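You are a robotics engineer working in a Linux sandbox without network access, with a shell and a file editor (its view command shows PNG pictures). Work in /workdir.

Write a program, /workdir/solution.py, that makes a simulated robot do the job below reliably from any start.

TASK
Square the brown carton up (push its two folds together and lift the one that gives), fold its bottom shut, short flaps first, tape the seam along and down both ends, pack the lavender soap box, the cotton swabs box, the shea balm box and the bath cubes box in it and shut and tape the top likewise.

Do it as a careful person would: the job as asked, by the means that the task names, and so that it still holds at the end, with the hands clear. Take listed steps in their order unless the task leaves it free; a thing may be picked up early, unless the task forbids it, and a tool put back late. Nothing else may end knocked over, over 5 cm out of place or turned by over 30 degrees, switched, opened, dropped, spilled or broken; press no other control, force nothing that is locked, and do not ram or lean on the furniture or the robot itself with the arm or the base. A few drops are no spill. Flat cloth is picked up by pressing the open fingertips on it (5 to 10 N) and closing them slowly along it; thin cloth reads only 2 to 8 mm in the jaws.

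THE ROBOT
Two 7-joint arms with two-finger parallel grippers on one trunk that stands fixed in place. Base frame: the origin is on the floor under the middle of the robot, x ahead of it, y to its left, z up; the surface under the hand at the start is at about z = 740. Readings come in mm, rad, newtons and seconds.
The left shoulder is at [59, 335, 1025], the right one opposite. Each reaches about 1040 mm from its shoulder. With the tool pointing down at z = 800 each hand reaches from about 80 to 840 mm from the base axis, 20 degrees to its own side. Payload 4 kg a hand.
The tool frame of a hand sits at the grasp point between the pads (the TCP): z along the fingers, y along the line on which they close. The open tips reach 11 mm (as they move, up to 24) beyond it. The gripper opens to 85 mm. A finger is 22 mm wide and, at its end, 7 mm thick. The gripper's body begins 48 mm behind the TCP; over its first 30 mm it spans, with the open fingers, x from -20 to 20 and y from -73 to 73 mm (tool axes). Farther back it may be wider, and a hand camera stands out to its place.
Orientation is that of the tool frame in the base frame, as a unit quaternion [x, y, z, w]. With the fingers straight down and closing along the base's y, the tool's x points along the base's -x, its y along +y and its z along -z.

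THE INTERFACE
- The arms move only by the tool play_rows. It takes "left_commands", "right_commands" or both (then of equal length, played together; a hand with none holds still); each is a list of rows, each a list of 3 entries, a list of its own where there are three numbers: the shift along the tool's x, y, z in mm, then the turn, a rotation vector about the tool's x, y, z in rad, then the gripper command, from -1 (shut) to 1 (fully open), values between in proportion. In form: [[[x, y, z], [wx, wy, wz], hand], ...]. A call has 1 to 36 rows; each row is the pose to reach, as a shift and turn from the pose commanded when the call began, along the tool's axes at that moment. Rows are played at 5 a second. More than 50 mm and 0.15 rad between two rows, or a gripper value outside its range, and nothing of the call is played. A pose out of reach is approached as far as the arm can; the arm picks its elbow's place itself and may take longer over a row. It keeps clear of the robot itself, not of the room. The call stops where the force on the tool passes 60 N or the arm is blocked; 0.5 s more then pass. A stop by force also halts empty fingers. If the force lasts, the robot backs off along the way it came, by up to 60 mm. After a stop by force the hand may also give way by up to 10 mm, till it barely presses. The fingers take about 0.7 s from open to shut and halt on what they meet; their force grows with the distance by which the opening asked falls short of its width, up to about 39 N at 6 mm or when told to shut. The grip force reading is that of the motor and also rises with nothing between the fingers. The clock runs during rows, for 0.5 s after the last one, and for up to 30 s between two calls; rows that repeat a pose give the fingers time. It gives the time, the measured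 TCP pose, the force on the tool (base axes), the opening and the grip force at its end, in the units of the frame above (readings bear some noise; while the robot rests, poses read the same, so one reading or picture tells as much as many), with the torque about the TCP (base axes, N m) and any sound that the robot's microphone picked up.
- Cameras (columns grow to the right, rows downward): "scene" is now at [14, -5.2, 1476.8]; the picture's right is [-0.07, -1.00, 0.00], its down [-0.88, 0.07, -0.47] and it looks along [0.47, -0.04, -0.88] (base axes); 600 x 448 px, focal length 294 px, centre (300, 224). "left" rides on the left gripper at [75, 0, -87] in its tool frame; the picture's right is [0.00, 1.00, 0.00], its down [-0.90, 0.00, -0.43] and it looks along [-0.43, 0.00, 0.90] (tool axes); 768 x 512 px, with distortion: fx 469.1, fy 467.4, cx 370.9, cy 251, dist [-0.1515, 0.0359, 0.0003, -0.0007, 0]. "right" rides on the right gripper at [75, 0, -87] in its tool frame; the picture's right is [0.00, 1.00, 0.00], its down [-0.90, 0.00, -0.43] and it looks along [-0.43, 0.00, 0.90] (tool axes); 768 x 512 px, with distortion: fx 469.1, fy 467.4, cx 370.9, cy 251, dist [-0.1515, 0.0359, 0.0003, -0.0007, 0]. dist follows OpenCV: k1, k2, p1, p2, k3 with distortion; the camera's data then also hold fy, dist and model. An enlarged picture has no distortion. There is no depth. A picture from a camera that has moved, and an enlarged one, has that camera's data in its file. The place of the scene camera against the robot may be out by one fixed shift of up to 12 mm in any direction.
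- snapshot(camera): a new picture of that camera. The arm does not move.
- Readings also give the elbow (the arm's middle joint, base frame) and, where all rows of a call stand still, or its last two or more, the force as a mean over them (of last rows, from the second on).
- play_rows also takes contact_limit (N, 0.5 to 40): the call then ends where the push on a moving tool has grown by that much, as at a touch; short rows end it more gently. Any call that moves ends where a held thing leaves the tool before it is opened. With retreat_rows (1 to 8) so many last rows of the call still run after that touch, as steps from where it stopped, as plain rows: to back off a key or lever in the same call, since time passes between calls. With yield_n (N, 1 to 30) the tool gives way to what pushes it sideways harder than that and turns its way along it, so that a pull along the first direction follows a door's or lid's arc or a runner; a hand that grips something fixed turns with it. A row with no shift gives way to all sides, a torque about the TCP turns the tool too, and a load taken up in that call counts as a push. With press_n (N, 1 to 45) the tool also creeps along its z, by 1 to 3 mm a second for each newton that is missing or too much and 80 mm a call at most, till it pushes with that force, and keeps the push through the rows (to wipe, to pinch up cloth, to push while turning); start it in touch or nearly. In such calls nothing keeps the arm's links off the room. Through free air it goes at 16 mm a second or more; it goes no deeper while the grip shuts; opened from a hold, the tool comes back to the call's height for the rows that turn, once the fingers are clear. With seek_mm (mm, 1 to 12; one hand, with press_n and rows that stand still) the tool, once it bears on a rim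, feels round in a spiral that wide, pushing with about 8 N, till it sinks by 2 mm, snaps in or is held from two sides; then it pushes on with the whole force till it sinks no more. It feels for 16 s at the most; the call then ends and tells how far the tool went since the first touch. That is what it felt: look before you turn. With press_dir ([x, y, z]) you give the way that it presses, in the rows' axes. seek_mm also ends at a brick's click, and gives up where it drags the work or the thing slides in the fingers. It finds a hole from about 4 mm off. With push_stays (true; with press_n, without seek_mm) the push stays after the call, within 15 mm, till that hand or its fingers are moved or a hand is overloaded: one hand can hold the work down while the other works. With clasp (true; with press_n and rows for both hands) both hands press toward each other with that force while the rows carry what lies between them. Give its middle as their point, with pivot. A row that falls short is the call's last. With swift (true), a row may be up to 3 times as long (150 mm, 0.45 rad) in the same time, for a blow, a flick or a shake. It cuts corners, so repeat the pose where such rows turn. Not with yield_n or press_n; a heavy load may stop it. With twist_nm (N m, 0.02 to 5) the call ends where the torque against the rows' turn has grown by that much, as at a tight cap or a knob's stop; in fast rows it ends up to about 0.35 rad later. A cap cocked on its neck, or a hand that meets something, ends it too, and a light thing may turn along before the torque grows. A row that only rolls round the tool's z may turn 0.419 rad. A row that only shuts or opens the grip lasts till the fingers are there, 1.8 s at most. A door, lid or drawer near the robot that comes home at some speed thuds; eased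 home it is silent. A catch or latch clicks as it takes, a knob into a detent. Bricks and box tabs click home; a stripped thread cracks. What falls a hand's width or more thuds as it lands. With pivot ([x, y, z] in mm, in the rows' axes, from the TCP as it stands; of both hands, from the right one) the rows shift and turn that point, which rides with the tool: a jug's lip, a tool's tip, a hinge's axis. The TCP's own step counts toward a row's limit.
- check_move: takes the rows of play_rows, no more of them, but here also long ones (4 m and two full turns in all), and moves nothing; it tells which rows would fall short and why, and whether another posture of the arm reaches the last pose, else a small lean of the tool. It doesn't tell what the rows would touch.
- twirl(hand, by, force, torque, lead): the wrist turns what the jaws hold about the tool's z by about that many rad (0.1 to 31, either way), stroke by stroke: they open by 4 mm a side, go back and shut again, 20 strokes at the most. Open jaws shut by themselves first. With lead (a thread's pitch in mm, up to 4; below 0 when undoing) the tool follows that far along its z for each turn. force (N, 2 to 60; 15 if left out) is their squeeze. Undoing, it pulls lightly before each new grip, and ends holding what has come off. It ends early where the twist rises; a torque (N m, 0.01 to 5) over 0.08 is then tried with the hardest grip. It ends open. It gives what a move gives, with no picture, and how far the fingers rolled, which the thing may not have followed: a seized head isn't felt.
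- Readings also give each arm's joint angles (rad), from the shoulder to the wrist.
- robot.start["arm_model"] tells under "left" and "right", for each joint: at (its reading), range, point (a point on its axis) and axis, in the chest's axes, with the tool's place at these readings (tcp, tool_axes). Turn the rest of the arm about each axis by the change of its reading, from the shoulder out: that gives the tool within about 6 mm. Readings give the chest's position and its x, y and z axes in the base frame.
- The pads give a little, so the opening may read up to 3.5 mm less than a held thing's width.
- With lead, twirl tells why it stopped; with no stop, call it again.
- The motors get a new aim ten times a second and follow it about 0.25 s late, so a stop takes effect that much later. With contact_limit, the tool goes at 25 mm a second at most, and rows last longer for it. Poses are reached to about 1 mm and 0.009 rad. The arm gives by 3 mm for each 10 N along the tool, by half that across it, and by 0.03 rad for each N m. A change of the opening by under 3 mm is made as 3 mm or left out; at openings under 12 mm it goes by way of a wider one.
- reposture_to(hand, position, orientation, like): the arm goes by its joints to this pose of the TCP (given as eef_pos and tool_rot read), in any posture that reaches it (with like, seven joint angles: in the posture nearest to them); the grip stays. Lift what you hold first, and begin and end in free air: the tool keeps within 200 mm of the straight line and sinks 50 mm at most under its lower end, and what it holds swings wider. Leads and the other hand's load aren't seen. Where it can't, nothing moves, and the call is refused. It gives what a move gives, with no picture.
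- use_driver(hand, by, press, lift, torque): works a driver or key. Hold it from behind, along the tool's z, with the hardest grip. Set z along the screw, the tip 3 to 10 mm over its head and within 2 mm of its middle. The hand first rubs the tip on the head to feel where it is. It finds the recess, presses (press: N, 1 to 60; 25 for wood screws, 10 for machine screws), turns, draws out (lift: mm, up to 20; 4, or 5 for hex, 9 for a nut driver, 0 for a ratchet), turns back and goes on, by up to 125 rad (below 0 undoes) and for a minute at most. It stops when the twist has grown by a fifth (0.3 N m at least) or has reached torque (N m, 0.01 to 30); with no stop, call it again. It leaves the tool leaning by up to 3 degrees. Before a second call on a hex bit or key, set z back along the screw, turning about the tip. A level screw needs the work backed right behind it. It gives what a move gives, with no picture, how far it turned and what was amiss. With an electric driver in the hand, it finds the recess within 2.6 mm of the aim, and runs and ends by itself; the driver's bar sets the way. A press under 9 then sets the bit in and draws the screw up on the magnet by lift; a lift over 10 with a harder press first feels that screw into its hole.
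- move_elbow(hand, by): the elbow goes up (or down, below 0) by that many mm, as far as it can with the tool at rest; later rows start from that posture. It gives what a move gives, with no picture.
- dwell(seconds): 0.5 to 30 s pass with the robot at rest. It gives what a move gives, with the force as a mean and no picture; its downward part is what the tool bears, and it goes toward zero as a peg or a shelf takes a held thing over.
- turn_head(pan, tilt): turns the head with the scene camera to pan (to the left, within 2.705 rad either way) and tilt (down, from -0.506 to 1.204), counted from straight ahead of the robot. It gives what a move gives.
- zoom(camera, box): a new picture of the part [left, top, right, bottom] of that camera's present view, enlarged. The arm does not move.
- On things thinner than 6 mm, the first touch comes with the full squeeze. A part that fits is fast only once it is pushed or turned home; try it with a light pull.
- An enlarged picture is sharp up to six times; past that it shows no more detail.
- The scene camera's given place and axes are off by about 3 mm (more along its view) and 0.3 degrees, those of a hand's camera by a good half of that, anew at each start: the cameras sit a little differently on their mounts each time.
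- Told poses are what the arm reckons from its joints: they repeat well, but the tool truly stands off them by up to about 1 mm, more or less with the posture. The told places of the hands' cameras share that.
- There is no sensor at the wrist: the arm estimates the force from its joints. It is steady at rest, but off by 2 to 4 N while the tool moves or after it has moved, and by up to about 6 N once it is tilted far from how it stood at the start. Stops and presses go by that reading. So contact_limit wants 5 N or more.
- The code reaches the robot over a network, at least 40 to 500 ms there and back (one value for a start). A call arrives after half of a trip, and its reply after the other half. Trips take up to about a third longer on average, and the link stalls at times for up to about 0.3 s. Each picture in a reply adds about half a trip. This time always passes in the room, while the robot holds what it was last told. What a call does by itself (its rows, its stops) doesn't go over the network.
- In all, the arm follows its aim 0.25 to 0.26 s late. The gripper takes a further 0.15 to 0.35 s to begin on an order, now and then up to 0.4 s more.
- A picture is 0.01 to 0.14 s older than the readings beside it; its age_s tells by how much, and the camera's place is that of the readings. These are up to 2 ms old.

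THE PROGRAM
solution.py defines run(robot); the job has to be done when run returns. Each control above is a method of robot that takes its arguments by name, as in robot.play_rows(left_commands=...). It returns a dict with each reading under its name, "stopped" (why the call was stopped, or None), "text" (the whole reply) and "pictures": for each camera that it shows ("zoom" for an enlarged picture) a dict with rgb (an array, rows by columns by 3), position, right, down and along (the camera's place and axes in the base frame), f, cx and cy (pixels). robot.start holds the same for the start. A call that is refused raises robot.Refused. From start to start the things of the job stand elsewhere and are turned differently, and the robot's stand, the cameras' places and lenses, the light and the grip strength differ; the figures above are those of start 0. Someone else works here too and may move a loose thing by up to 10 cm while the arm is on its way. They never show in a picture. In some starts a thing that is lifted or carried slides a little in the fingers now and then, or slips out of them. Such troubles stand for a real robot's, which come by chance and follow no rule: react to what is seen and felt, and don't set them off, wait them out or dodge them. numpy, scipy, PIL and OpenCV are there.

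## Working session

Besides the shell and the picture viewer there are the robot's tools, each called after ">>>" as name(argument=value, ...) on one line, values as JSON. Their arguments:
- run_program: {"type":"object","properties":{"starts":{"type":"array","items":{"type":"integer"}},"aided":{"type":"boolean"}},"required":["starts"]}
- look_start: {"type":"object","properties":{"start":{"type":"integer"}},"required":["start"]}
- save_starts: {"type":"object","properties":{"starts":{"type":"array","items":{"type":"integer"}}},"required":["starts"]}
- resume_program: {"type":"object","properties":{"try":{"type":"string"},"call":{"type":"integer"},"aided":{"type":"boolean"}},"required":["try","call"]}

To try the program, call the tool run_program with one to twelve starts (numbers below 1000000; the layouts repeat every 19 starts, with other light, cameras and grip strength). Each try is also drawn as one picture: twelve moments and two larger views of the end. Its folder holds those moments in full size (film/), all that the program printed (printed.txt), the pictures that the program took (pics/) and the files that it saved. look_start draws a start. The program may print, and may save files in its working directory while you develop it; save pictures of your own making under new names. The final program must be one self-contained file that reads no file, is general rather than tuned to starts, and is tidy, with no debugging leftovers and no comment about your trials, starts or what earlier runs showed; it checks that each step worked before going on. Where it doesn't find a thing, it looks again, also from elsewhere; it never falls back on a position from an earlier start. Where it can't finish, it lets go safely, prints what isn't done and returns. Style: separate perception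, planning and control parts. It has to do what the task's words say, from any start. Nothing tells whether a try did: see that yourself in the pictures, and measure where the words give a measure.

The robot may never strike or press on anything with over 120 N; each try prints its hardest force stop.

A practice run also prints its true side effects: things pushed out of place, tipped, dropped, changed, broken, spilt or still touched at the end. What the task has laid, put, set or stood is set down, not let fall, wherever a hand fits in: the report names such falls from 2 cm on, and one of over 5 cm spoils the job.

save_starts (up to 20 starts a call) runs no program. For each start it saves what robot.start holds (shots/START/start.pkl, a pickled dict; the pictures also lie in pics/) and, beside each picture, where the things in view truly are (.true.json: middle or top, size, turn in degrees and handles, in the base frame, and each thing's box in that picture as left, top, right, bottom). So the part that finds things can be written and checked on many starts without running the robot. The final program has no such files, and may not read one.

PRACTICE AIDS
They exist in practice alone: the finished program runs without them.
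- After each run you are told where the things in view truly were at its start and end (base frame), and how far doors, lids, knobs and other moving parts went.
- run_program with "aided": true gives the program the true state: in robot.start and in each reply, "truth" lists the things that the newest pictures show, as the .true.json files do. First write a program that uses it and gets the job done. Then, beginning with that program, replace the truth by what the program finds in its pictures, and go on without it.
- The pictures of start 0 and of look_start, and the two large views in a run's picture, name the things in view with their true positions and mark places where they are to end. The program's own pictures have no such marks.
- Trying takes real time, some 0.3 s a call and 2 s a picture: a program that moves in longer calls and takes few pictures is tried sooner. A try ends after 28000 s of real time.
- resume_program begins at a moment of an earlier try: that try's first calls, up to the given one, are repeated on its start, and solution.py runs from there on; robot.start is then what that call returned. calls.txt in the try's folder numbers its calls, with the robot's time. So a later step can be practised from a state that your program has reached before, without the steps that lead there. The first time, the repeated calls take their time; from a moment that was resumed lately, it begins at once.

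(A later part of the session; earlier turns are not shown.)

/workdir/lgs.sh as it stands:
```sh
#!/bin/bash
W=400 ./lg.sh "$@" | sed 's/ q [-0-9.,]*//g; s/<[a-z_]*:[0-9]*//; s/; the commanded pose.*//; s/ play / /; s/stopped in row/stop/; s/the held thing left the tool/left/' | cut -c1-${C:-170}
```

View /workdir/runs/058_start26/film.png

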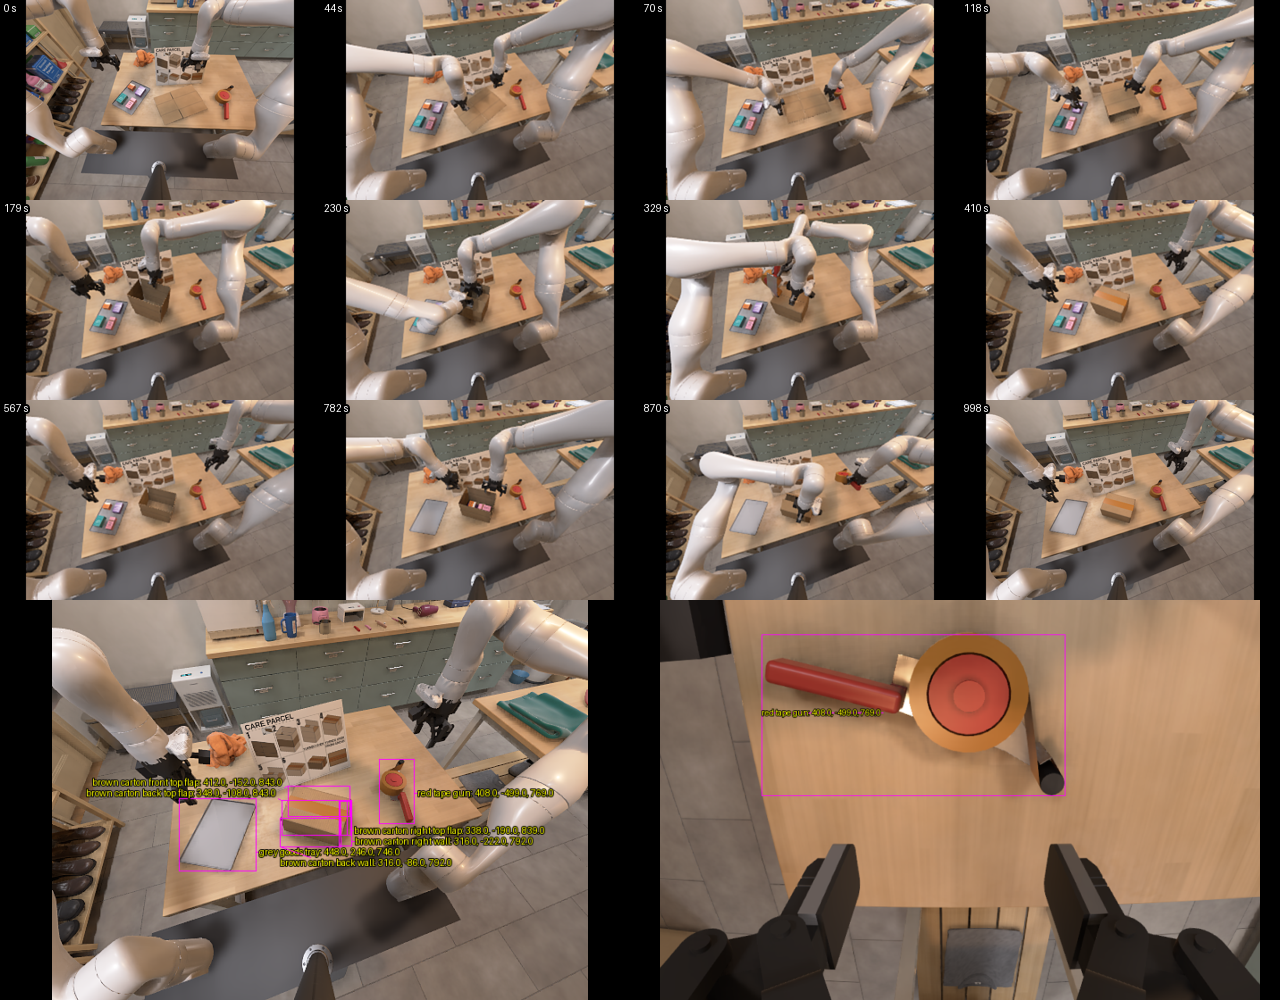

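```bash
cd /workdir; grep -n -B16 -A12 '   > carton (305 -306' runs/058_start12/log.txt | sed 's/ q [-0-9.,]*//g' | cut -c1-250; grep -n -B16 '   > carton (327 -230' runs/057_start12/log.txt | sed 's/ q [-0-9.,]*//g' | cut -c1-250; cat runs/058_start12/printed.txt | head
```

```text
35-30 88s move lift_fold:1811<square_up:1832 by 13 |l 347,-73,766 e 0.8,-0.2,-0.5 F -0,0,0
36-31 90s play lift_fold:1811<square_up:1832 |l 346,-72,766 e 0.5,-0.3,-0.1 F 0,2,-0 |r 314,-279,913 e 0.4,0.7,1.6 F 0,-2,3
37-32 92s play fold_past_square:1816<square_up:1833 |r 314,-278,906 e 0.1,1.0,6.0 F -4,-3,15 op 70.4/11
38-33 94s play fold_past_square:1818<square_up:1833 |l 350,-42,807 e 0.2,-0.6,0.1 F 0,-0,0
39-34 97s move fold_past_square:1818<square_up:1833 by -59 |l 349,-42,807 e 0.1,-0.6,0.3 F 0,0,1
40-35 99s play fold_past_square:1818<square_up:1833 |l 359,42,932 e 0.1,0.1,0.3 F 0,0,1
41-36 102s play fold_past_square:1820<square_up:1833 |r 319,-234,890 e 0.0,0.0,0.0 F 1,-0,3 ## stopped in row 11 (right hand): the held thing left the tool; the commanded pose is now the measured one
42-37 109s repo fold_past_square:1820<square_up:1833 |l 359,43,932 e 0.2,0.1,0.2 F -1,-2,1
43-38 112s play fold_past_square:1820<square_up:1833 |l 359,42,932 e 0.4,0.1,0.3 F -1,-2,0 |r 330,-188,853 e 5.7,3.5,8.5 F 12,0,28 op 76.8/10
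44-39 114s play fold_past_square:1822<square_up:1833 |r 322,-204,865 e 0.0,0.0,0.0 F 2,1,2 ## stopped in row 6 (right hand): the held thing left the tool; the commanded pose is now the measured one
45-40 119s play fold_past_square:1822<square_up:1833 |l 359,42,932 e 0.4,-0.1,0.3 F -0,-1,0 |r 310,-308,917 e -0.8,-0.5,1.0 F -2,1,2
46-41 121s play fold_past_square:1825<square_up:1833 |r 300,-407,986 e 0.1,-0.0,0.1 F 1,2,-1
47-42 123s move aside:1745<square_up:1834 by 83 |r 300,-407,985 e 0.3,-0.1,-0.3 F 0,0,-2
48-43 129s play aside:1745<square_up:1834 |l 431,210,1035 e 0.8,0.1,0.2 F 1,-1,1 |r 430,-520,1034 e 0.4,0.3,-0.5 F -1,-1,-2
49-44 0s zoom look:1751<square_up:1835 BBF=0 RBF=0 BTF=0 FTF=0 LTF=0 RTF=0 BW=89 RW=90 F[303.0, -306.0, 742.0] y-97.0 t0
50-45 0s zoom look:1751<square_up:1835 BBF=0 RBF=0 BTF=0 FTF=0 LTF=0 RTF=0 BW=89 F[303.0, -306.0, 742.0] y-97.0 t0
51:   > carton (305 -306 -96.9) tube 91 [0, 0, 0] err [0.1 1.6 0.1] [e0.18 c0.75 n139 s13 [ 364.5 -194.   -97.2] 0.9s] [e0.47 c1.00 n191 s51 [ 304.6 -306.2  -96.9] 1.9s]
52-46 136s play quarter_turn:1864<do:1718 |l 325,-126,912 e -0.3,0.2,-0.2 F 1,1,1 |r 282,-483,912 e -0.0,0.3,-0.6 F 3,1,-1
53-47 137s move quarter_turn:1866<do:1718 by 38 |l 325,-126,911 e -0.1,-0.1,-0.7 F -1,2,3
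54-48 140s move quarter_turn:1866<do:1718 by 328 |r 282,-484,912 e 0.5,-0.0,-0.3 F 2,1,-2
55-49 0s zoom confirm:1755<quarter_turn:1867 BBF=0 LBF=0 RBF=0 BTF=0 LTF=0 RTF=0 BW=89 LW=90 RW=90 F[303.0, -306.0, 742.0] y-97.0 t0
56-   > carton_moved False  [e0.46 c1.00 n191 s51 [ 304.3 -306.2  -96.9] 0.4s]
57-50 142s play clasp:1844<quarter_turn:1868 |l 323,-149,821 e 0.2,0.1,-1.1 F -1,1,3 |r 285,-460,822 e 0.3,0.4,-0.1 F 3,-1,-2
58-51 144s play clasp:1845<quarter_turn:1868 |l 320,-167,821 e -0.2,0.0,-0.8 F -1,0,2 |r 287,-442,823 e 0.1,1.1,0.5 F 2,-1,-2
59-52 145s play clasp:1846<quarter_turn:1868 |l 319,-173,821 e 0.3,3.1,-1.1 F -0,8,2 |r 288,-438,822 e 0.3,-4.1,-0.5 F 0,-7,-2
60-53 152s play clasp:1849<quarter_turn:1868 |l 346,-79,889 e 1.4,3.0,-0.1 F -2,7,-1 |r 317,-344,888 e 0.4,-3.9,-0.6 F 2,-8,-0
61-54 156s move clasp:1849<quarter_turn:1868 by 250 |l 345,-78,888 e 0.5,3.4,-1.2 F 0,8,2
62-55 157s play clasp:1849<quarter_turn:1868 |l 348,-68,877 e 1.0,3.4,-1.2 F -2,6,2 |r 320,-333,877 e 0.2,-3.5,-1.2 F 0,-7,-1
63-56 159s play quarter_turn:1869<do:1718 |l 348,-68,868 e 0.8,3.6,-1.0 F -0,7,2 |r 320,-333,868 e -0.1,-3.6,-0.8 F 2,-7,-1
33-28 84s play lift_fold:1811<square_up:1832 |l 345,-73,766 e 0.1,0.0,-0.2 F 1,1,1 |r 311,-297,914 e -0.9,-0.4,1.5 F -1,-2,5
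34-29 85s move lift_fold:1811<square_up:1832 by 11 |l 345,-73,766 e 0.2,0.2,-0.5 F 0,1,2
35-30 87s play lift_fold:1811<square_up:1832 |l 345,-72,766 e 0.1,0.5,-0.4 F -0,1,-1 |r 314,-280,913 e -0.5,0.3,1.4 F 1,-2,4
36-31 90s play fold_past_square:1816<square_up:1833 |r 314,-278,906 e 0.2,1.0,6.1 F -4,-3,19 op 70.4/10
37-32 91s play fold_past_square:1818<square_up:1833 |l 348,-41,807 e -0.5,0.1,0.3 F -2,-0,3
38-33 94s move fold_past_square:1818<square_up:1833 by -52 |l 348,-42,807 e -0.5,-0.1,0.2 F -2,-1,1
39-34 96s play fold_past_square:1818<square_up:1833 |l 357,42,932 e -0.4,0.1,0.6 F -0,-1,1
40-35 99s play fold_past_square:1820<square_up:1833 |r 320,-229,887 e 0.0,0.0,0.0 F 1,-1,2 ## stopped in row 12 (right hand): the held thing left the tool; the commanded pose is now the measured one
41-36 106s repo fold_past_square:1820<square_up:1833 |l 357,42,931 e 0.0,0.0,-0.2 F -2,-2,-0
42-37 110s play fold_past_square:1820<square_up:1833 |l 357,42,932 e -0.5,-0.2,0.2 F -2,1,1 |r 329,-192,852 e 4.9,0.1,7.8 F 8,-7,27 op 83.5/21
43-38 111s play fold_past_square:1822<square_up:1833 |r 322,-204,864 e 0.0,0.0,0.0 F 2,4,0 ## stopped in row 6 (right hand): the held thing left the tool; the commanded pose is now the measured one
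44-39 116s play fold_past_square:1822<square_up:1833 |l 357,42,931 e -0.4,-0.2,0.1 F -1,1,2 |r 311,-308,916 e -0.2,-0.3,0.8 F 1,2,2
45-40 118s play fold_past_square:1825<square_up:1833 |r 301,-407,985 e 0.3,-0.1,-0.4 F -0,1,-2
46-41 121s move aside:1745<square_up:1834 by 82 |r 301,-408,985 e 0.4,-0.3,-0.5 F 1,-0,-2
47-42 126s play aside:1745<square_up:1834 |l 430,210,1035 e -0.2,0.1,-0.4 F -2,-2,0 |r 431,-520,1035 e 1.0,-0.2,-0.3 F -1,-0,-0
48-43 0s zoom look:1751<square_up:1835 BBF=0 RBF=0 BTF=0 LTF=0 RTF=0 BW=90 RW=89 F[326.0, -230.0, 742.0] y-95.0 t0
49:   > carton (327 -230 -95.2) tube 90 [0, 0, 0] err [-0.1  1.  -0.2] [e0.47 c1.00 n190 s51 [ 327.  -230.   -95.2] 1.0s]
6    > carton (428 -187 -91.4) tube 2 [0, 0, 0] err [-3.9 -7.8 -0.4] [e0.36 c0.58 n136 s26 [ 428.2 -187.   -91.4] 0.2s]
TROUBLE call 217 the lavender soap box is not under the hand ['take_box:2129', 'g:2446', 'box:1055']
TROUBLE call 230 the lavender soap box is not under the hand ['take_box:2129', 'g:2446', 'box:1055']
TROUBLE call 243 the lavender soap box is not under the hand ['take_box:2129', 'g:2446', 'box:1055']
FAILED Trouble the lavender soap box is not under the hand ['do:1722', 'do:1718', 'pack:2184', 'take_box:2129', 'g:2446', 'box:1055']
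s10=194 s11=207 871s real
```

```bash
cd /workdir; cat dev/s/2_plan.py
```

```text
# ======================================================================================
# Planning: hand poses for each manoeuvre, and where on the table to do them
# ======================================================================================

FOLD_GAP = 68.0             # the fingers' spread on the flat carton and on its end walls
CLASP_HALF = 108.0          # a clasp aims this far from the middle, so that it squeezes gently
CLASP_TILT, TURN_TILT = 50.0, 12.0
HOLD_SIDE = 33.0            # the hand on the short flaps leaves this room for the first long flap
START_LEAN, FIRST_LEAN, TOP_LEAN, END_LEAN, CUT_LEAN = 10.0, 15.0, 20.0, 54.0, 34.0
START_DEPTH, END_DEPTH, CUT_DEPTH = 60.0, 74.0, 56.0
WALL_ROLL = OUT_LONG + ROLLER_RADIUS            # the roller's middle as it touches an end wall

# Places of the roller's middle as (along the seam, above the top, lean of the gun).
APPROACH = ((-72, 82, FIRST_LEAN), (-80, 42, FIRST_LEAN), (-OUT_LONG, 27, FIRST_LEAN),
            (-WALL_ROLL - 6, 18, FIRST_LEAN), (-WALL_ROLL - 13, 0, FIRST_LEAN), (-WALL_ROLL - 13, -START_DEPTH, START_LEAN))
STRIP = ((-WALL_ROLL, -START_DEPTH, START_LEAN), (-HALF_LONG, 12, FIRST_LEAN), (HALF_LONG, 12, TOP_LEAN),
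         (WALL_ROLL, 0, END_LEAN), (WALL_ROLL, -END_DEPTH, END_LEAN), (WALL_ROLL + 20, -CUT_DEPTH, CUT_LEAN))
STACK_OFFSET, GRIP_DEPTH = 49.0, 18.0
CARRY_HEIGHT = TABLE + RIM_UPRIGHT + FLAP + 65      # of the TCP with a box in the hand

# The carton's section about the clasped point as (away from the robot, up), before each quarter turn.
QUARTER_TURNS = {
    "tube": ((-FLAT_HALF, FLAT_HALF), (-OUT_SHORT, OUT_SHORT)),
    "inverted": ((-OUT_SHORT, OUT_SHORT), (-FLAT_HALF, WALL / 2 + BOARD)),
    "lying": ((-FLAT_HALF + 12, WALL / 2 + BOARD + 12), (-OUT_SHORT, OUT_SHORT)),
}


def slide_poses(flat, height):
    """Both hands on top of the flat carton."""
    return (Pose.touching(flat.at(FLAT_LEFT + 40, 0, height), axes(-Z, flat.u), 0.0),
            Pose.touching(flat.at(FLAT_RIGHT - 40, 0, height), axes(-Z, flat.u), 0.0))


def flat_viewing_poses(flat):
    """Both hands with their cameras looking down on the flat carton."""
    return [Pose(flat.at(HALF_SHORT + side * 110, 55, 215), axes(-Z, flat.w), FULL_GAP) for side in (-1, 1)]


def left_fold_pose(flat, tilt, push):
    """The left fingers against the fold that stays on the table."""
    spot = flat.at(FLAT_LEFT + push, 0, 0.6 + 2 * PAD_HALF * sin(tilt) + 4 * ramp(tilt, 10, 30))
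    return Pose.touching(spot, leaning(-flat.u, tilt, -flat.u), FOLD_GAP, x=-PAD_HALF)


def right_fold_pose(flat, angle, push=0.0, press=0.0, hooked=False):
    """The right fingers on the fold that rises, with the end walls at this angle to the table.

    The near finger keeps to the wall; on the way up the far one swings over the top to press on it.
    """
    u, w = flat.u, flat.w
    dip, swing = (1.0, 1.0) if hooked else (ramp(angle, 45, 62), ramp(angle, 60, 82))
    closing = cos(13 * dip) * (u * sin(55 * swing) - w * cos(55 * swing)) - sin(13 * dip) * Z
    fingers = unit(-Z + closing * closing[2])
    side = np.cross(closing, fingers)
    R = axes(fingers, side * np.sign(side @ (u + w)))
    short = 2 * HALF_SHORT
    height = short * sin(angle) - 4 * ramp(angle, 10, 30) - press
    along = HALF_LONG + short * cos(angle) + BOARD * sin(angle)
    if angle > 80:
        along -= max(0.0, BOARD + short * sin(angle) - height) * cos(angle) / sin(angle)
    spot = flat.at(along - push, -FOLD_GAP / 2, height) - FOLD_GAP / 2 * closing
    return Pose.touching(spot, R, FOLD_GAP, x=-PAD_HALF)


def clasp_poses(middle, u, half, tilt, pitch=0.0):
    """Both hands against the end walls, leaning out by tilt and toward the robot by pitch."""
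    up = cos(pitch) * Z - sin(pitch) * np.cross(Z, u)
    poses = []
    for out in (-u, u):
        R = axes(-sin(tilt) * out - cos(tilt) * up, -cos(tilt) * out + sin(tilt) * up)
        poses.append(Pose.touching(middle + half * out, R, FOLD_GAP, x=PAD_HALF))
    return tuple(poses)


def clasp_middle(carton, shape):
    """The place under the point about which the carton is tipped."""
    return carton.shifted(HALF_SHORT * cos(shape.wall) * (shape.stand == "tube"), -12.0 * (shape.stand == "lying"))


def clasp_height(section, turned):
    """How high the clasped point is while the carton, turned by this angle, just touches the table."""
    return max(a * sin(turned) - b * cos(turned) for a, b in itertools.product(*section))


def pinch_pose(carton, rim, gap):
    """A hand astride the far long flap."""
    return Pose(carton.at(0, HALF_SHORT + BOARD / 2, rim + FLAP - 18), axes(-Z, -carton.u), gap)


def flap_point(hinge, out, angle, radius):
    """A point on the outer face of a flap that is folded in by this angle."""
    return hinge + radius * (cos(angle) * Z - sin(angle) * out) + BOARD * (cos(angle) * out + sin(angle) * Z)


def short_flap_poses(carton, rim, left_angle, right_angle, back=0.0):
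    """The shut left hand behind its short flap, and the open right hand astride the other one."""
    u, height, tilt = carton.u, rim - SHORT_DROP, 20 + 25 * ramp(left_angle, 10, 45)
    hinge = carton.at(-HALF_LONG - back, HOLD_SIDE - 9, height)
    radius, edge = (56.0, -PAD_HALF) if left_angle <= 90 - tilt else (56.0 - 2 * PAD_HALF, PAD_HALF)
    R = spin(u, 12) @ leaning(-u, tilt, -u)
    left = Pose.touching(flap_point(hinge, -u, left_angle, radius), R, 0.0, x=edge)
    hinge = carton.at(HALF_LONG + back, HOLD_SIDE, height)
    spot = flap_point(hinge, u, right_angle, 62.0 + 5.5 * ramp(right_angle, 60, 90))
    right = Pose.touching(spot - FULL_GAP / 2 * u, axes(-Z, carton.w), FULL_GAP)
    return left, right


def long_flap_pose(carton, rim, side, angle, press=0.0, lead=0.0):
    """The fingertips on the top edge of the long flap on this side; lead takes them toward its hinge.

    The camera is toward the far side for both hands, so the left hand leans more as it nears the right one.
    """
    out = side * carton.w
    tilt = 35.0 if side > 0 else 28 + 20 * ramp(angle, 0, 40)
    hinge, R = carton.at(0, side * HALF_SHORT, rim), leaning(out, tilt, carton.w)
    if angle <= 90 - tilt:
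        spot, edge = flap_point(hinge, out, angle, FLAP), -lead
    else:
        spot, edge = flap_point(hinge, out, angle, FLAP - PAD_HALF - lead), PAD_HALF
    return Pose.touching(spot - press * Z, R, FULL_GAP / 2, x=side * edge)


def seam_hold_pose(carton, rim, press):
    """The left hand astride the seam, near the end that is taped last."""
    R = leaning(carton.u, 8, carton.u)
    return Pose.touching(carton.at(62, 0, rim + BOARD - press), R, 72.0, x=PAD_HALF)


def side_hold_pose(carton, rim, press):
    """The left hand on the near long flap, out of the gun's way."""
    R = leaning(-carton.w, 43, carton.w)
    return Pose.touching(carton.at(0, -58, rim + BOARD - press), R, 72.0, x=-PAD_HALF)


@dataclass(frozen=True, eq=False)
class GunHold:
    """How the right hand holds the gun: the TCP and the tool's axes in the gun's frame."""
    p: np.ndarray
    R: np.ndarray

    @staticmethod
    def tilted(tilt):
        return GunHold(GUN_GRIP, leaning(-X, tilt, X))

    @property
    def tilt(self):
        return float(np.degrees(np.arcsin(self.R[0, 2])))

    def hand(self, origin, frame, gap=0.0):
        """The hand's pose for the gun at this origin with these axes."""
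        return Pose(origin + frame @ self.p, frame @ self.R, gap)

    def gun(self, pose):
        """The gun's origin and axes for the hand at this pose."""
        frame = pose.R @ self.R.T
        return pose.p - frame @ self.p, frame

    def lying(self, gun, gap):
        return self.hand(gun.at(0, 0, GUN_PLANE), gun.frame, gap)

    def rolling(self, carton, rim, along, above, lean):
        """The roller's middle in the seam's plane, with the gun leaning from upright toward the last end."""
        frame = axes(carton.w, -cos(lean) * Z - sin(lean) * carton.u)
        return self.hand(carton.at(along, 0, rim + BOARD + above) - frame @ GUN_ROLLER, frame)

    def balls(self, pose):
        """The gun's bulk as (middle, radius), for the hand at this pose."""
        origin, frame = self.gun(pose)
        return [(origin + frame @ GUN_BUTT, 20), (origin + frame @ GUN_HUB, ROLL_RADIUS + 3)]

    def start_balls(self, carton, rim):
        """Where the gun is while the left hand holds the seam."""
        return [ball for where in (APPROACH[0], APPROACH[-1], (-78, 6, FIRST_LEAN))
                for ball in self.balls(self.rolling(carton, rim, *where))]

    def secure(self):
        """Whether the handle is still well between the pads, at a tilt that the arm can work with."""
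        along, _, up = self.p - GUN_GRIP
        return -25 < along < 14 and up < 12 and -11 < self.tilt < 48

    def roller(self, pose):
        origin, frame = self.gun(pose)
        return origin + frame @ GUN_ROLLER


def stacked(box, carton, end, base):
    """The box in this end of the carton at this height, with its w axis toward the middle."""
    return replace(box, place=carton.shifted(end * STACK_OFFSET, turn=end * 90), base=base)


def box_pose(box, along=6.0, across=0.0):
    """The left hand shut on a box, with the camera toward its w axis and this far from its middle."""
    return Pose.touching(box.place.at(across, along, box.top - GRIP_DEPTH), axes(-Z, box.place.w), box.size[0])


def outline(u0, u1, w0, w1, step=25.0):
    """Points round a rectangle, as (u, w)."""
    us, ws = (np.linspace(a, b, 2 + int((b - a) / step)) for a, b in ((u0, u1), (w0, w1)))
    return np.array([(u, w) for u in us for w in (w0, w1)] + [(u, w) for u in (u0, u1) for w in ws])


class SitePlanner:
    """Chooses places where the carton fits and both arms have room. Margins are in rad, or mm / 150."""

    SWIVELS = np.arange(0.0, 91.0, 10.0)
    CHEST_FRONT, CHEST_TOP = 170.0, 897.0

    def __init__(self, models, table):
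        self.models, self.table = models, table
        self.sites = np.array([(x, y, 0.0) for x in range(320, 600, 10) for y in range(-340, -30, 10)])

    def margins(self, hand, pose, sites, load=(), avoid=()):
        """The margin of a pose that is shifted to each site, for each swivel of the elbow.

        The balls of `load` ride with the hand; the forearm keeps off those of `avoid`.
        """
        arm = self.models[hand]
        p, (side, _, along) = pose.p + sites, pose.R.T
        wrists = p - arm.hand * along
        elbows = arm.elbows(wrists, self.SWIVELS)
        span = np.linalg.norm(wrists - arm.shoulder, axis=1)
        bend = (span ** 2 - arm.upper ** 2 - arm.fore ** 2) / (2 * arm.upper * arm.fore)
        elbow_joint = np.arccos(np.clip(bend, -1, 1))
        wrist_joint = np.arccos(np.clip((wrists[:, None] - elbows) @ along / arm.fore, -1, 1))
        joints = np.minimum(arm.high[3] - elbow_joint + 0.1, elbow_joint - 0.25 - np.maximum(0, bend - 1))
        joints = np.minimum(joints[:, None], np.minimum(arm.high[5] - wrist_joint, wrist_joint - 0.15))
        room = elbows[..., 2] - (TABLE + 200)
        balls = [(p, 25), (p - 60 * along, 60), (p - 97 * along + 80 * side, 22), (p - 130 * along, 42)]
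        balls += [(point + sites, radius) for point, radius in load]
        for point, radius in balls:
            room = np.minimum(room, line_distance(point[:, None], arm.shoulder, elbows) - ARM_RADIUS - radius)
        for point, radius in avoid:
            room = np.minimum(room, line_distance((point + sites)[:, None], elbows, wrists[:, None]) - ARM_RADIUS - radius)
        for point, radius in balls + [(p - 220 * along, 42), (wrists, ARM_RADIUS)]:
            chest = np.hypot(np.maximum(0, point[:, 0] - self.CHEST_FRONT), np.maximum(0, point[:, 2] - self.CHEST_TOP))
            post = line_distance(point, arm.shoulder, arm.shoulder - 130 * Z) - 50
            free = np.minimum(np.minimum(chest, post), self.table.leaflet_distance(point) - 10)
            room = np.minimum(room, free[:, None] - radius)
        return np.minimum(joints, room / 150)

    def floor_margin(self, yaw, points, sites, spare):
        """The margin of an outline to the things on the table; negative where it has less than `spare`."""
        spots = sites[:, None, :2] + points @ Place(0, 0, yaw).frame[:2, :2].T
        return (self.table.clearance(spots).min(1) - spare) / 60

    def edge_margin(self, yaw, sites):
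        """How well the middle of each wall stands inside the table's edge."""
        walls = np.array([(-OUT_LONG, 0), (OUT_LONG, 0), (0, -OUT_SHORT), (0, OUT_SHORT)])
        return (self.table.inside(sites[:, None, :2] + walls @ Place(0, 0, yaw).frame[:2, :2].T).min(1) - 10) / 120

    def turning_site(self, near, flat):
        """Where to tip the carton over, and the hands' pitch at the start; if flat, it is also opened there."""
        footprint = [outline(-185, 185, -FLAT_HALF, FLAT_HALF)]
        if flat:
            footprint = [outline(-OUT_LONG, FLAT_RIGHT, -FLAT_HALF, FLAT_HALF),
                         outline(FLAT_LEFT - 34, FLAT_RIGHT + 32, -45, 45)]
        best = (-np.inf,)
        for yaw, pitch in itertools.product((-102, -96, -90, -84, -78), (40, 30, 20)):
            origin = Place(0, 0, yaw)
            score = np.minimum(self.floor_margin(yaw, np.vstack(footprint), self.sites, 2),
                               self.edge_margin(yaw, self.sites))
            poses = [clasp_poses(origin.at(0, 0, height), origin.u, half, CLASP_TILT, pitch - turned)
                     for height, turned in ((OUT_SHORT, 0), (FLAT_HALF, 0), (FLAT_HALF, 90), (70, 90))
                     for half in (CLASP_HALF, 135)]
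            if flat:
                poses += [(left_fold_pose(origin, 30, 0), right_fold_pose(origin, angle)) for angle in (2, 96, 140)]
            for pair in poses:
                for hand, pose in zip(HANDS, pair):
                    score = np.minimum(score, self.margins(hand, pose, self.sites).max(1))
            away = np.hypot(self.sites[:, 0] - near.x, self.sites[:, 1] - near.y)
            score = np.minimum(score, 0.3) - away / 6000 - abs(yaw + 90) / 600 + pitch / 1500
            i = score.argmax()
            best = max(best, (score[i], *self.sites[i, :2], yaw, pitch))
        if best[0] < -0.1:
            raise Trouble("there is no room on the table to turn the carton over")
        return Place(*best[1:4]), best[4]

    def gun_hold(self, gun):
        """The most tilted hold, up to 25 degrees, in which the right arm reaches the gun."""
        for tilt in (25, 20, 15, 10, 5):
            hold = GunHold.tilted(tilt)
            if self.margins("right", hold.lying(gun, 0), np.zeros((1, 3))).max() > 0.13:
                return hold
        return GunHold.tilted(0)

    def viewing_pose(self, carton, rim):
        """The left hand with its camera looking down on the open carton from its left."""
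        return Pose(carton.at(0, 0, rim + FLAP + 80) + 150 * Y, leaning(Y, 15, Y), FULL_GAP)

    def end_viewing_pose(self, hand, carton, rim):
        """A hand with its camera on the end wall on its side."""
        out = -self.models[hand].side * carton.u
        options = []
        for turn, across, tilt in itertools.product((0, 30, -30, 60, -60), (0, -40, 40), (10, 0)):
            side = spin(Z, turn) @ out
            R = leaning(side, tilt, side)
            pose = Pose(carton.at(0, across, rim + 170) + (OUT_LONG + 100) * out - R @ HAND_CAMERA, R, FULL_GAP)
            margin = min(self.margins(hand, pose, np.zeros((1, 3))).max(), 0.35)
            options.append((margin - abs(turn) / 600 - abs(across) / 800 + tilt / 500, pose))
        return max(options, key=lambda option: option[0])[1]

    def gun_rest(self, gun, hold):
        """The hand's pose for laying the gun down; where that tilt is out of reach, the table turns it in the fingers."""
        rest = hold.lying(gun, 0)
        while rest.R[:, 2] @ gun.u > 0.05 and self.margins("right", rest, np.zeros((1, 3))).max() < 0.1:
            rest = replace(rest, R=spin(gun.w, 3) @ rest.R)
        return rest

    def taping_margin(self, origin, hold, sites, rim):
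        """The margin of both arms along the whole strip, each with its elbow at its best place."""
        right = [hold.rolling(origin, rim, *where) for where in APPROACH + STRIP]
        right = [self.margins("right", pose, sites, load=hold.balls(pose)) for pose in right]
        left = [self.margins("left", seam_hold_pose(origin, rim, press), sites, avoid=hold.start_balls(origin, rim))
                for press in (0, -65)]
        return np.minimum(np.min(left, 0).max(1), np.min(right, 0).max(1))

    def taping_site(self, hold, rim):
        """Where to shut and tape the carton, and to pack it if it stands upright."""
        best = (-np.inf,)
        for yaw in range(-170, -124, 5):
            origin = Place(0, 0, yaw)
            score = np.minimum(self.floor_margin(yaw, outline(-OUT_LONG, OUT_LONG, -OUT_SHORT, OUT_SHORT), self.sites, 8),
                               self.edge_margin(yaw, self.sites))
            sites = self.sites[score > -0.1]
            score = np.minimum(score[score > -0.1], self.taping_margin(origin, hold, sites, rim))
            poses = [(hand, pose.moved(lift * Z)) for angle, lift in ((0, 40), (45, 0), (90, 0))
                     for hand, pose in zip(HANDS, short_flap_poses(origin, rim, angle, angle, back=lift / 2))]
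            poses += [(hand, long_flap_pose(origin, rim, side, angle).moved(lift * Z))
                      for hand, side in zip(HANDS, (-1, 1)) for angle, lift in ((0, 30), (90, 0))]
            poses += [("left", side_hold_pose(origin, rim, 0))]
            if rim == RIM_UPRIGHT:
                poses += [("left", Pose(origin.at(end * STACK_OFFSET), axes(-Z, -end * origin.u), 0).level(CARRY_HEIGHT))
                          for end in (-1, 1)]
            for hand, pose in poses:
                score = np.minimum(score, self.margins(hand, pose, sites).max(1))
            if len(sites):
                i = score.argmax()
                best = max(best, (score[i], *sites[i, :2], yaw))
        if best[0] < -0.05:
            raise Trouble("there is no room on the table to tape the carton")
        return Place(*best[1:])

    def box_grip(self, box, others, carton):
        """The box with its w axis to the best side for the camera, and the open left hand where it has the most room."""
        finger = outline(0, 9, -PAD_HALF, PAD_HALF, 6)
        bulk = np.vstack([outline(-73, 73, -20, 20), outline(-47, 47, -40, 76), outline(-18, 18, -52, 96)])
        options = []
        for turned in map(box.turned, range(4)):
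            place, (width, length, _) = turned.place, turned.size
            if width > FULL_GAP - 16:
                continue
            pose, model = box_pose(turned), self.models["left"]
            ease = min(self.margins("left", pose, np.zeros((1, 3))).max(), np.pi - 0.1 - abs(model.usual(pose)[6]), 0.25)
            for along, left, right in itertools.product(np.arange(0, min(36, length / 2 - 6), 3), *[(11, 8, 5, 3.5, 2.5)] * 2):
                pads = np.vstack([(finger + (width / 2 + slack, 0)) * (side, 1) for side, slack in ((-1, left), (1, right))])
                pads, hand = [place.at(0, along)[:2] + points @ place.frame[:2, :2].T for points in (pads, bulk)]
                room = min(left, right, *[other.clearance(pads).min() + 1 for other in others],
                           carton.outside(hand, -OUT_LONG, OUT_LONG, -OUT_SHORT, OUT_SHORT).min() / 2)
                score = min(room, 6) + room / 10 - abs(along - 6) / 20 - abs(left - right) / 10 + 12 * ease + place.w @ (X - Y) / 4
                options.append((score, turned, box_pose(turned, along, (right - left) / 2).opened(width + left + right)))
        if not options:
            raise Trouble(f"the {box.name} lies so that it cannot be taken")
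        return max(options, key=lambda option: option[0])[1:]

    def slide_path(self, start, goal):
        """Places by which the flat carton gets to the goal with the most room."""
        points = outline(FLAT_LEFT, FLAT_RIGHT, -FLAT_HALF, FLAT_HALF)
        middle = (FLAT_LEFT + FLAT_RIGHT) / 2
        a, b = start.shifted(middle), goal.shifted(middle)
        best = None
        for turned, dx, dy in itertools.product((0.5, 0.15, 0.85), (0, -25, -50), (0, -25, 25)):
            half = a.toward(b, 0.5)
            via = Place(half.x + dx, half.y + dy, a.toward(b, turned).yaw)
            path = [p.toward(q, f).shifted(-middle) for p, q in ((a, via), (via, b)) for f in (0.25, 0.5, 0.75, 1)]
            room = [self.table.clearance(p.at()[:2] + points @ p.frame[:2, :2].T).min() for p in path]
            score = np.minimum(room, 25).sum() + 4 * min(min(room), 15) - np.hypot(dx, dy) / 10
            if best is None or score > best[0]:
                best = (score, path)
        return best[1]
```

```bash
cd /workdir; cat dev/s/0_base.py; ls runs/058_start12/film; grep -h 'square_up:18[0-9]* BBF\|square_up:1835' runs/058_*/log.txt | cut -c1-200
```

```text
"""Square a flat carton up, shut and tape its bottom, pack four boxes, shut and tape its top.

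The file has five parts: geometry, perception, planning, control and the job itself.
Lengths are in mm and angles in degrees unless a name says otherwise; places are in the base frame.
"""
import itertools
import re
from contextlib import suppress
from dataclasses import dataclass, replace
from functools import lru_cache, partial

import cv2
import numpy as np
from scipy import ndimage, optimize
from scipy.spatial import distance
from scipy.spatial.transform import Rotation

# ======================================================================================
# Geometry
# ======================================================================================

X, Y, Z = np.eye(3)
TABLE = 740.0
HANDS = ("left", "right")

# The carton. Heights count from the table it stands on.
BOARD = 3.5
HALF_LONG, HALF_SHORT = 110.0, 75.0             # from the middle to the hinges
OUT_LONG, OUT_SHORT = HALF_LONG + BOARD, HALF_SHORT + BOARD
WALL, FLAP = 101.0, 76.0
SHORT_DROP = 4.0                                # the short flaps are hinged this much lower
RIM_INVERTED = FLAP + WALL                      # the upper hinges while it stands on its top flaps
RIM_UPRIGHT = BOARD + WALL                      # and while it stands on its taped bottom
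FLOOR = 2 * BOARD
FLAT_LEFT, FLAT_RIGHT = -HALF_LONG, HALF_LONG + 2 * HALF_SHORT
FLAT_HALF = WALL / 2 + FLAP

# The tape gun in its own frame: x to the nose, z up as it lies, origin in its middle plane.
GUN_PLANE = 29.0
GUN_GRIP = np.array([-45.0, -16.5, 5.0])
GUN_ROLLER = np.array([142.5, -48.5, 0.0])
GUN_HUB = np.array([36.5, 10.0, 0.0])
GUN_BUTT = np.array([-150.0, -16.5, 0.0])
ROLLER_RADIUS, ROLL_RADIUS, HANDLE_WIDTH, TAPE_HALF = 12.0, 54.0, 22.0, 24.0

# The goods: width, length and height.
GOODS = {
    "lavender soap box": (56.0, 85.0, 34.0),
    "cotton swabs box": (50.0, 80.0, 40.0),
    "shea balm box": (48.0, 48.0, 40.0),
    "bath cubes box": (42.0, 90.0, 36.0),
}
TRAY_FLOOR = 4.0

# The hand.
FULL_GAP = 85.0
PAD_HALF, PAD_THICK = 11.0, 6.5
ARM_RADIUS = 48.0
HAND_CAMERA = np.array([75.0, 0.0, -87.0])


class Trouble(Exception):
    """A step did not work."""


def unit(v):
    v = np.asarray(v, float)
    return v / np.linalg.norm(v)


def sin(angle):
    return np.sin(np.radians(angle))


def cos(angle):
    return np.cos(np.radians(angle))


def ramp(x, start, end):
    """0 at start, 1 at end, and level beyond them."""
    return float(np.clip((x - start) / (end - start), 0, 1))


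def wrap(angle, period=360.0):
    return (angle + period / 2) % period - period / 2


def spin(axis, angle):
    return Rotation.from_rotvec(unit(axis) * np.radians(angle)).as_matrix()


def spin_between(a, b):
    """The least rotation that takes one unit vector to another."""
    normal = np.cross(a, b)
    if np.linalg.norm(normal) < 1e-9:
        return np.eye(3)
    return spin(normal, np.degrees(np.arctan2(np.linalg.norm(normal), a @ b)))


def line_distance(points, a, b):
    share = np.clip(np.sum((points - a) * (b - a), -1) / np.sum((b - a) ** 2, -1), 0, 1)
    return np.linalg.norm(points - a - share[..., None] * (b - a), axis=-1)


def axes(z, x):
    """The rotation whose third column is z and whose first is nearest to x."""
    z = unit(z)
    x = unit(x - z * (x @ z))
    return np.column_stack([x, np.cross(z, x), z])


def leaning(out, tilt, camera):
    """A hand that points down, its wrist leaning toward `out`, with its camera toward `camera`."""
    return spin(np.cross(Z, out), tilt) @ axes(-Z, camera)


def tip_length(gap):
    """How far the fingertips reach beyond the TCP at this opening."""
    return 11 + 13.5 * np.sqrt(max(0.0, 1 - (gap / FULL_GAP) ** 2))


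@dataclass(frozen=True)
class Place:
    """Where a thing stands on the table: u is its own x axis, w its own y axis."""
    x: float
    y: float
    yaw: float

    @property
    def u(self):
        return np.array([cos(self.yaw), sin(self.yaw), 0.0])

    @property
    def w(self):
        return np.cross(Z, self.u)

    @property
    def frame(self):
        return np.column_stack([self.u, self.w, Z])

    @property
    def values(self):
        return np.array([self.x, self.y, self.yaw])

    def at(self, u=0.0, w=0.0, height=0.0):
        return np.array([self.x, self.y, TABLE + height]) + u * self.u + w * self.w

    def local(self, points):
        """The u and w of points (x, y)."""
        return (points[..., :2] - (self.x, self.y)) @ self.frame[:2, :2]

    def outside(self, points, u0, u1, w0, w1):
        """How far points (x, y) are outside a rectangle; below zero inside it."""
        beyond = np.maximum((u0, w0) - self.local(points), self.local(points) - (u1, w1))
        return np.linalg.norm(np.maximum(beyond, 0), axis=-1) + np.minimum(beyond.max(-1), 0)

    def shifted(self, u=0.0, w=0.0, turn=0.0):
        return Place(*self.at(u, w)[:2], self.yaw + turn)

    def toward(self, other, share):
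        return Place(self.x + share * (other.x - self.x), self.y + share * (other.y - self.y),
                     self.yaw + share * wrap(other.yaw - self.yaw))

    def distance(self, other):
        return float(np.hypot(self.x - other.x, self.y - other.y))

    def near(self, other, reach, angle):
        return self.distance(other) <= reach and abs(wrap(self.yaw - other.yaw)) <= angle


@dataclass(frozen=True)
class Shape:
    """How the carton is folded. Its Place is under its middle, or as a tube under the middle of its lowest wall."""
    stand: str                          # "tube", "inverted", "lying" or "upright"
    wall: float = 90.0                  # the angle between the end walls and the long walls
    flaps: tuple = (0.0, 0.0, 0.0)      # how far the near long, the far long and the short flaps on top are folded in

    @property
    def rim(self):
        return RIM_INVERTED if self.stand == "inverted" else RIM_UPRIGHT

    def folded(self):
        return Shape(self.stand, flaps=(45.0, 45.0, 87.0))

    def shut(self):
        return Shape(self.stand, flaps=(90.0, 90.0, 90.0))

    def variants(self, step):
        """The shapes in which one of the angles that only springiness sets is a step more or less."""
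        near, far, short = self.flaps
        if self.stand == "tube" or self.stand == "inverted" and not any(self.flaps):
            return [replace(self, wall=self.wall + change) for change in (-step, step) if 8 < self.wall + change < 105]
        return [replace(self, flaps=flaps) for change in (-step, step)
                for flaps, angle in (((near + change, far, short), near), ((near, far + change, short), far))
                if 0 < angle < 90 and 0 < angle + change < 90]

    def folding_stages(self):
        return [Shape(self.stand, flaps=flaps) for flaps in ((0, 0, 0), (0, 0, 45), (45, 0, 87), (45, 45, 87))]


FLAT, TUBE = Shape("tube", 2.0), Shape("tube", 86.0)
HALF_OPEN = [Shape("tube", angle) for angle in (16.0, 32.0, 50.0, 68.0)]
INVERTED, LYING, UPRIGHT = Shape("inverted"), Shape("lying"), Shape("upright")


@dataclass(frozen=True)
class Box:
    """One of the goods as it stands: size is along its u, along its w and upward; base is its height over the table."""
    name: str
    place: Place
    size: tuple
    base: float

    @property
    def top(self):
        return self.base + self.size[2]

    def turned(self, quarters):
        """The same box with its axes counted from another side."""
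        width, length, height = self.size
        size = (length, width, height) if quarters % 2 else self.size
        return replace(self, place=self.place.shifted(turn=90 * quarters), size=size)

    def clearance(self, points):
        return self.place.outside(points, -self.size[0] / 2, self.size[0] / 2, -self.size[1] / 2, self.size[1] / 2)

    def within(self, carton):
        return carton.outside(self.place.at(), -HALF_LONG, HALF_LONG, -HALF_SHORT, HALF_SHORT) < 0


@dataclass(frozen=True, eq=False)
class Pose:
    """A TCP position, the tool's axes as columns, and the opening of the fingers."""
    p: np.ndarray
    R: np.ndarray
    gap: float

    @staticmethod
    def touching(point, R, gap, x=0.0, y=0.0):
        """The pose that puts the spot (x, y) of the fingertips' end plane on the point."""
        return Pose(point - R @ np.array([x, y, tip_length(gap)]), R, gap)

    def moved(self, shift):
        return replace(self, p=self.p + shift)

    def opened(self, gap):
        return replace(self, gap=gap)

    def level(self, z):
        return self.moved((z - self.p[2]) * Z)

    def turn_to(self, other):
        """The rotation vector to another pose, in this one's axes (rad)."""
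        return Rotation.from_matrix(self.R.T @ other.R).as_rotvec()

    def toward(self, other, share):
        turn = Rotation.from_rotvec(share * self.turn_to(other)).as_matrix()
        return Pose(self.p + share * (other.p - self.p), self.R @ turn, other.gap)


class ArmModel:
    """The kinematics of one arm, from the model that the robot tells."""

    def __init__(self, start, hand):
        told = start["arm_model"][hand]
        origin, chest = np.array(start["chest position"]), np.array(start["chest axes"]).T
        self.side = 1 if hand == "left" else -1
        self.zero = np.array(told["at"])
        self.low, self.high = np.array(told["range"]).T
        self.points = np.array(told["point"]) @ chest.T + origin
        self.joint_axes = np.array([unit(a) for a in told["axis"]]) @ chest.T
        self.tcp = chest @ np.array(told["tcp"]) + origin
        self.tool = Rotation.from_matrix(chest @ np.array(told["tool_axes"]).T).as_matrix()
        self.shoulder, elbow, wrist = self.points[[1, 3, 5]]
        self.upper, self.fore = np.linalg.norm(elbow - self.shoulder), np.linalg.norm(wrist - elbow)
        self.hand = np.linalg.norm(self.tcp - wrist)

    def forward(self, q):
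        """The TCP, the tool's axes, and a point and the axis of each joint."""
        R, t, points, joint_axes = np.eye(3), np.zeros(3), [], []
        turns = Rotation.from_rotvec(self.joint_axes * (q - self.zero)[:, None]).as_matrix()
        for point, axis, turn in zip(self.points, self.joint_axes, turns):
            points.append(R @ point + t)
            joint_axes.append(R @ axis)
            t, R = t + R @ (point - turn @ point), R @ turn
        return R @ self.tcp + t, R @ self.tool, np.array(points), np.array(joint_axes)

    def follow(self, q, pose, limited=True):
        """The joints after the least motion from q toward the pose, and whether they get there."""
        for _ in range(20):
            p, R, points, joint_axes = self.forward(q)
            error = np.r_[(pose.p - p) / 300, Rotation.from_matrix(pose.R @ R.T).as_rotvec()]
            if np.linalg.norm(error) < 1e-3:
                return q, True
            J = np.vstack([np.cross(joint_axes, p - points).T / 300, joint_axes.T])
            dq = J.T @ np.linalg.solve(J @ J.T + 1e-3 * np.eye(6), error)
            q = q + dq * min(1.0, 0.4 / np.abs(dq).max())
            if limited:
                q = np.clip(q, self.low, self.high)
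        return q, False

    def elbows(self, wrists, swivels):
        """The elbow for each wrist point and each swivel from straight up toward the arm's own side."""
        line = wrists - self.shoulder
        span = np.linalg.norm(line, axis=-1, keepdims=True)
        line = line / span
        span = np.clip(span, abs(self.upper - self.fore) + 1, self.upper + self.fore - 1)
        up = Z - line * line[..., 2:]
        up /= np.linalg.norm(up, axis=-1, keepdims=True)
        out = self.side * np.cross(up, line)
        along = (self.upper ** 2 + span ** 2 - self.fore ** 2) / (2 * span)
        radius = np.sqrt(self.upper ** 2 - along ** 2)
        swing = cos(swivels)[:, None] * up[..., None, :] + sin(swivels)[:, None] * out[..., None, :]
        return (self.shoulder + along * line)[..., None, :] + radius[..., None] * swing

    def swivel(self, points):
        """The elbow's swivel, from the points of the joints."""
        up, out, down = self.elbows(points[5], np.array([0.0, 90.0, 180.0]))
        middle = (up + down) / 2
        return np.degrees(np.arctan2((points[3] - middle) @ (out - middle), (points[3] - middle) @ (up - middle)))

    def margin(self, q, avoid=()):
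        """How far a posture is from the joints' limits, a straight wrist, an awkward elbow and some balls (rad)."""
        points = self.forward(q)[2]
        limits = np.minimum(q - self.low, self.high - q) + 0.08 * (np.arange(7) == 3)
        elbow = min(q[1] - 0.1, np.radians(self.swivel(points) + 4), (points[3, 2] - TABLE - 170) / 150)
        room = [(line_distance(point, points[3], points[5]) - ARM_RADIUS - radius) / 150 for point, radius in avoid]
        return min(limits.min(), q[5] - 0.15, elbow, *room)

    def margins_along(self, q, poses, avoid=()):
        """The margin at each pose as the arm follows them from q; -1 from where it falls short."""
        result = np.full(len(poses), -1.0)
        for i, pose in enumerate(poses):
            q, reached = self.follow(q, pose)
            if not reached:
                break
            result[i] = self.margin(q, avoid)
        return result

    def usual(self, pose):
        """A posture for the pose with the elbow up and out and the wrist unwound."""
        q = np.array([-0.6, 0.55, -1.1, 1.5, 0.5, 1.4, 0.0])
        return self.follow(q, pose)[0]

    def swung(self, q, pose):
        """The postures that the elbow can swing to with the tool at rest, as (swivel, joints)."""
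        found = []
        for way in (1, -1):
            now = q
            for _ in range(24):
                p, _, points, joint_axes = self.forward(now)
                free = np.linalg.svd(np.vstack([np.cross(joint_axes, p - points).T / 300, joint_axes.T]))[2][-1]
                gain = self.swivel(self.forward(now + 0.01 * free)[2]) - self.swivel(points)
                now, reached = self.follow(now + 0.2 * way * np.sign(gain) * free, pose)
                swivel = self.swivel(self.forward(now)[2])
                if not reached or (swivel > 100 if way > 0 else swivel < 5):
                    break
                if swivel >= 5:
                    found.append((swivel, now))
        return found
00_0s.png
01_29s.png
02_55s.png
03_86s.png
04_119s.png
05_152s.png
06_207s.png
07_258s.png
08_323s.png
09_402s.png
10_501s.png
11_578s.png
9 0s zoom slide_flat:1773<square_up:1831 BBF=0 FBF=0 LBF=0 BTF=0 FTF=0 LTF=0 BW=178 LW=2 F[529.0, -145.0, 742.0] y-95.0 t0
10 0s snap slide_flat:1773<square_up:1831 BBF=0 FBF=0 LBF=0 BTF=0 FTF=0 LTF=0 BW=178 LW=2 F[529.0, -145.0, 742.0] y-95.0 t0
11 0s snap slide_flat:1773<square_up:1831 BBF=0 FBF=0 LBF=0 BTF=0 FTF=0 LTF=0 BW=178 LW=2 F[529.0, -145.0, 742.0] y-95.0 t0
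35 0s zoom look:1751<square_up:1835 BBF=0 LBF=0 RBF=0 LTF=0 RTF=0 BW=91 LW=88 RW=88 F[506.0, -161.0, 742.0] y-90.0 t0
9 0s zoom slide_flat:1773<square_up:1831 BBF=0 FBF=0 LBF=0 BTF=0 FTF=0 LTF=0 BW=178 LW=2 F[463.0, -148.0, 742.0] y-121.0 t0
10 0s snap slide_flat:1773<square_up:1831 BBF=0 FBF=0 LBF=0 BTF=0 FTF=0 LTF=0 BW=178 LW=2 F[463.0, -148.0, 742.0] y-121.0 t0
11 0s snap slide_flat:1773<square_up:1831 BBF=0 FBF=0 LBF=0 BTF=0 FTF=0 LTF=0 BW=178 LW=2 F[463.0, -148.0, 742.0] y-121.0 t0
39 0s zoom look:1751<square_up:1835 LBF=0 RBF=0 BTF=0 LTF=0 RTF=0 BW=91 LW=88 RW=88 F[442.0, -157.0, 742.0] y-95.0 t0
8 0s zoom slide_flat:1773<square_up:1831 BBF=0 FBF=0 LBF=0 BTF=0 FTF=0 LTF=0 BW=178 LW=2 F[436.0, -191.0, 742.0] y-91.0 t0
9 0s snap slide_flat:1773<square_up:1831 BBF=0 FBF=0 LBF=0 BTF=0 FTF=0 LTF=0 BW=178 LW=2 F[436.0, -191.0, 742.0] y-91.0 t0
10 0s snap slide_flat:1773<square_up:1831 BBF=0 FBF=0 LBF=0 BTF=0 FTF=0 LTF=0 BW=178 LW=2 F[436.0, -191.0, 742.0] y-91.0 t0
44 0s zoom look:1751<square_up:1835 BBF=0 RBF=0 BTF=0 FTF=0 LTF=0 RTF=0 BW=89 RW=90 F[303.0, -306.0, 742.0] y-97.0 t0
45 0s zoom look:1751<square_up:1835 BBF=0 RBF=0 BTF=0 FTF=0 LTF=0 RTF=0 BW=89 F[303.0, -306.0, 742.0] y-97.0 t0
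9 0s zoom slide_flat:1773<square_up:1831 BBF=0 FBF=0 LBF=0 BTF=0 FTF=0 LTF=0 BW=178 LW=2 F[369.0, -83.0, 742.0] y-67.0 t0
10 0s snap slide_flat:1773<square_up:1831 BBF=0 FBF=0 LBF=0 BTF=0 FTF=0 LTF=0 BW=178 LW=2 F[369.0, -83.0, 742.0] y-67.0 t0
11 0s snap slide_flat:1773<square_up:1831 BBF=0 FBF=0 LBF=0 BTF=0 FTF=0 LTF=0 BW=178 LW=2 F[369.0, -83.0, 742.0] y-67.0 t0
39 0s zoom look:1751<square_up:1835 LBF=0 RBF=0 BTF=0 LTF=0 RTF=0 BW=91 LW=88 RW=88 F[419.0, -151.0, 742.0] y-88.0 t0
9 0s zoom slide_flat:1773<square_up:1831 BBF=0 FBF=0 LBF=0 BTF=0 FTF=0 LTF=0 BW=178 LW=2 F[363.0, -181.0, 742.0] y-61.0 t0
10 0s snap slide_flat:1773<square_up:1831 BBF=0 FBF=0 LBF=0 BTF=0 FTF=0 LTF=0 BW=178 LW=2 F[363.0, -181.0, 742.0] y-61.0 t0
11 0s snap slide_flat:1773<square_up:1831 BBF=0 FBF=0 LBF=0 BTF=0 FTF=0 LTF=0 BW=178 LW=2 F[363.0, -181.0, 742.0] y-61.0 t0
37 0s zoom look:1751<square_up:1835 BBF=0 RBF=0 BTF=0 LTF=0 RTF=0 BW=91 LW=88 RW=88 F[377.0, -225.0, 742.0] y-94.0 t0
8 0s zoom slide_flat:1773<square_up:1831 BBF=0 FBF=0 LBF=0 BTF=0 FTF=0 LTF=0 BW=178 LW=2 F[390.0, -275.0, 742.0] y-90.0 t0
9 0s snap slide_flat:1773<square_up:1831 BBF=0 FBF=0 LBF=0 BTF=0 FTF=0 LTF=0 BW=178 LW=2 F[390.0, -275.0, 742.0] y-90.0 t0
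10 0s snap slide_flat:1773<square_up:1831 BBF=0 FBF=0 LBF=0 BTF=0 FTF=0 LTF=0 BW=178 LW=2 F[390.0, -275.0, 742.0] y-90.0 t0
37 0s zoom look:1751<square_up:1835 BBF=0 FBF=1 RBF=0 BTF=0 FTF=0 RTF=0 BW=92 RW=87 F[397.0, -299.0, 742.0] y-95.0 t0
```

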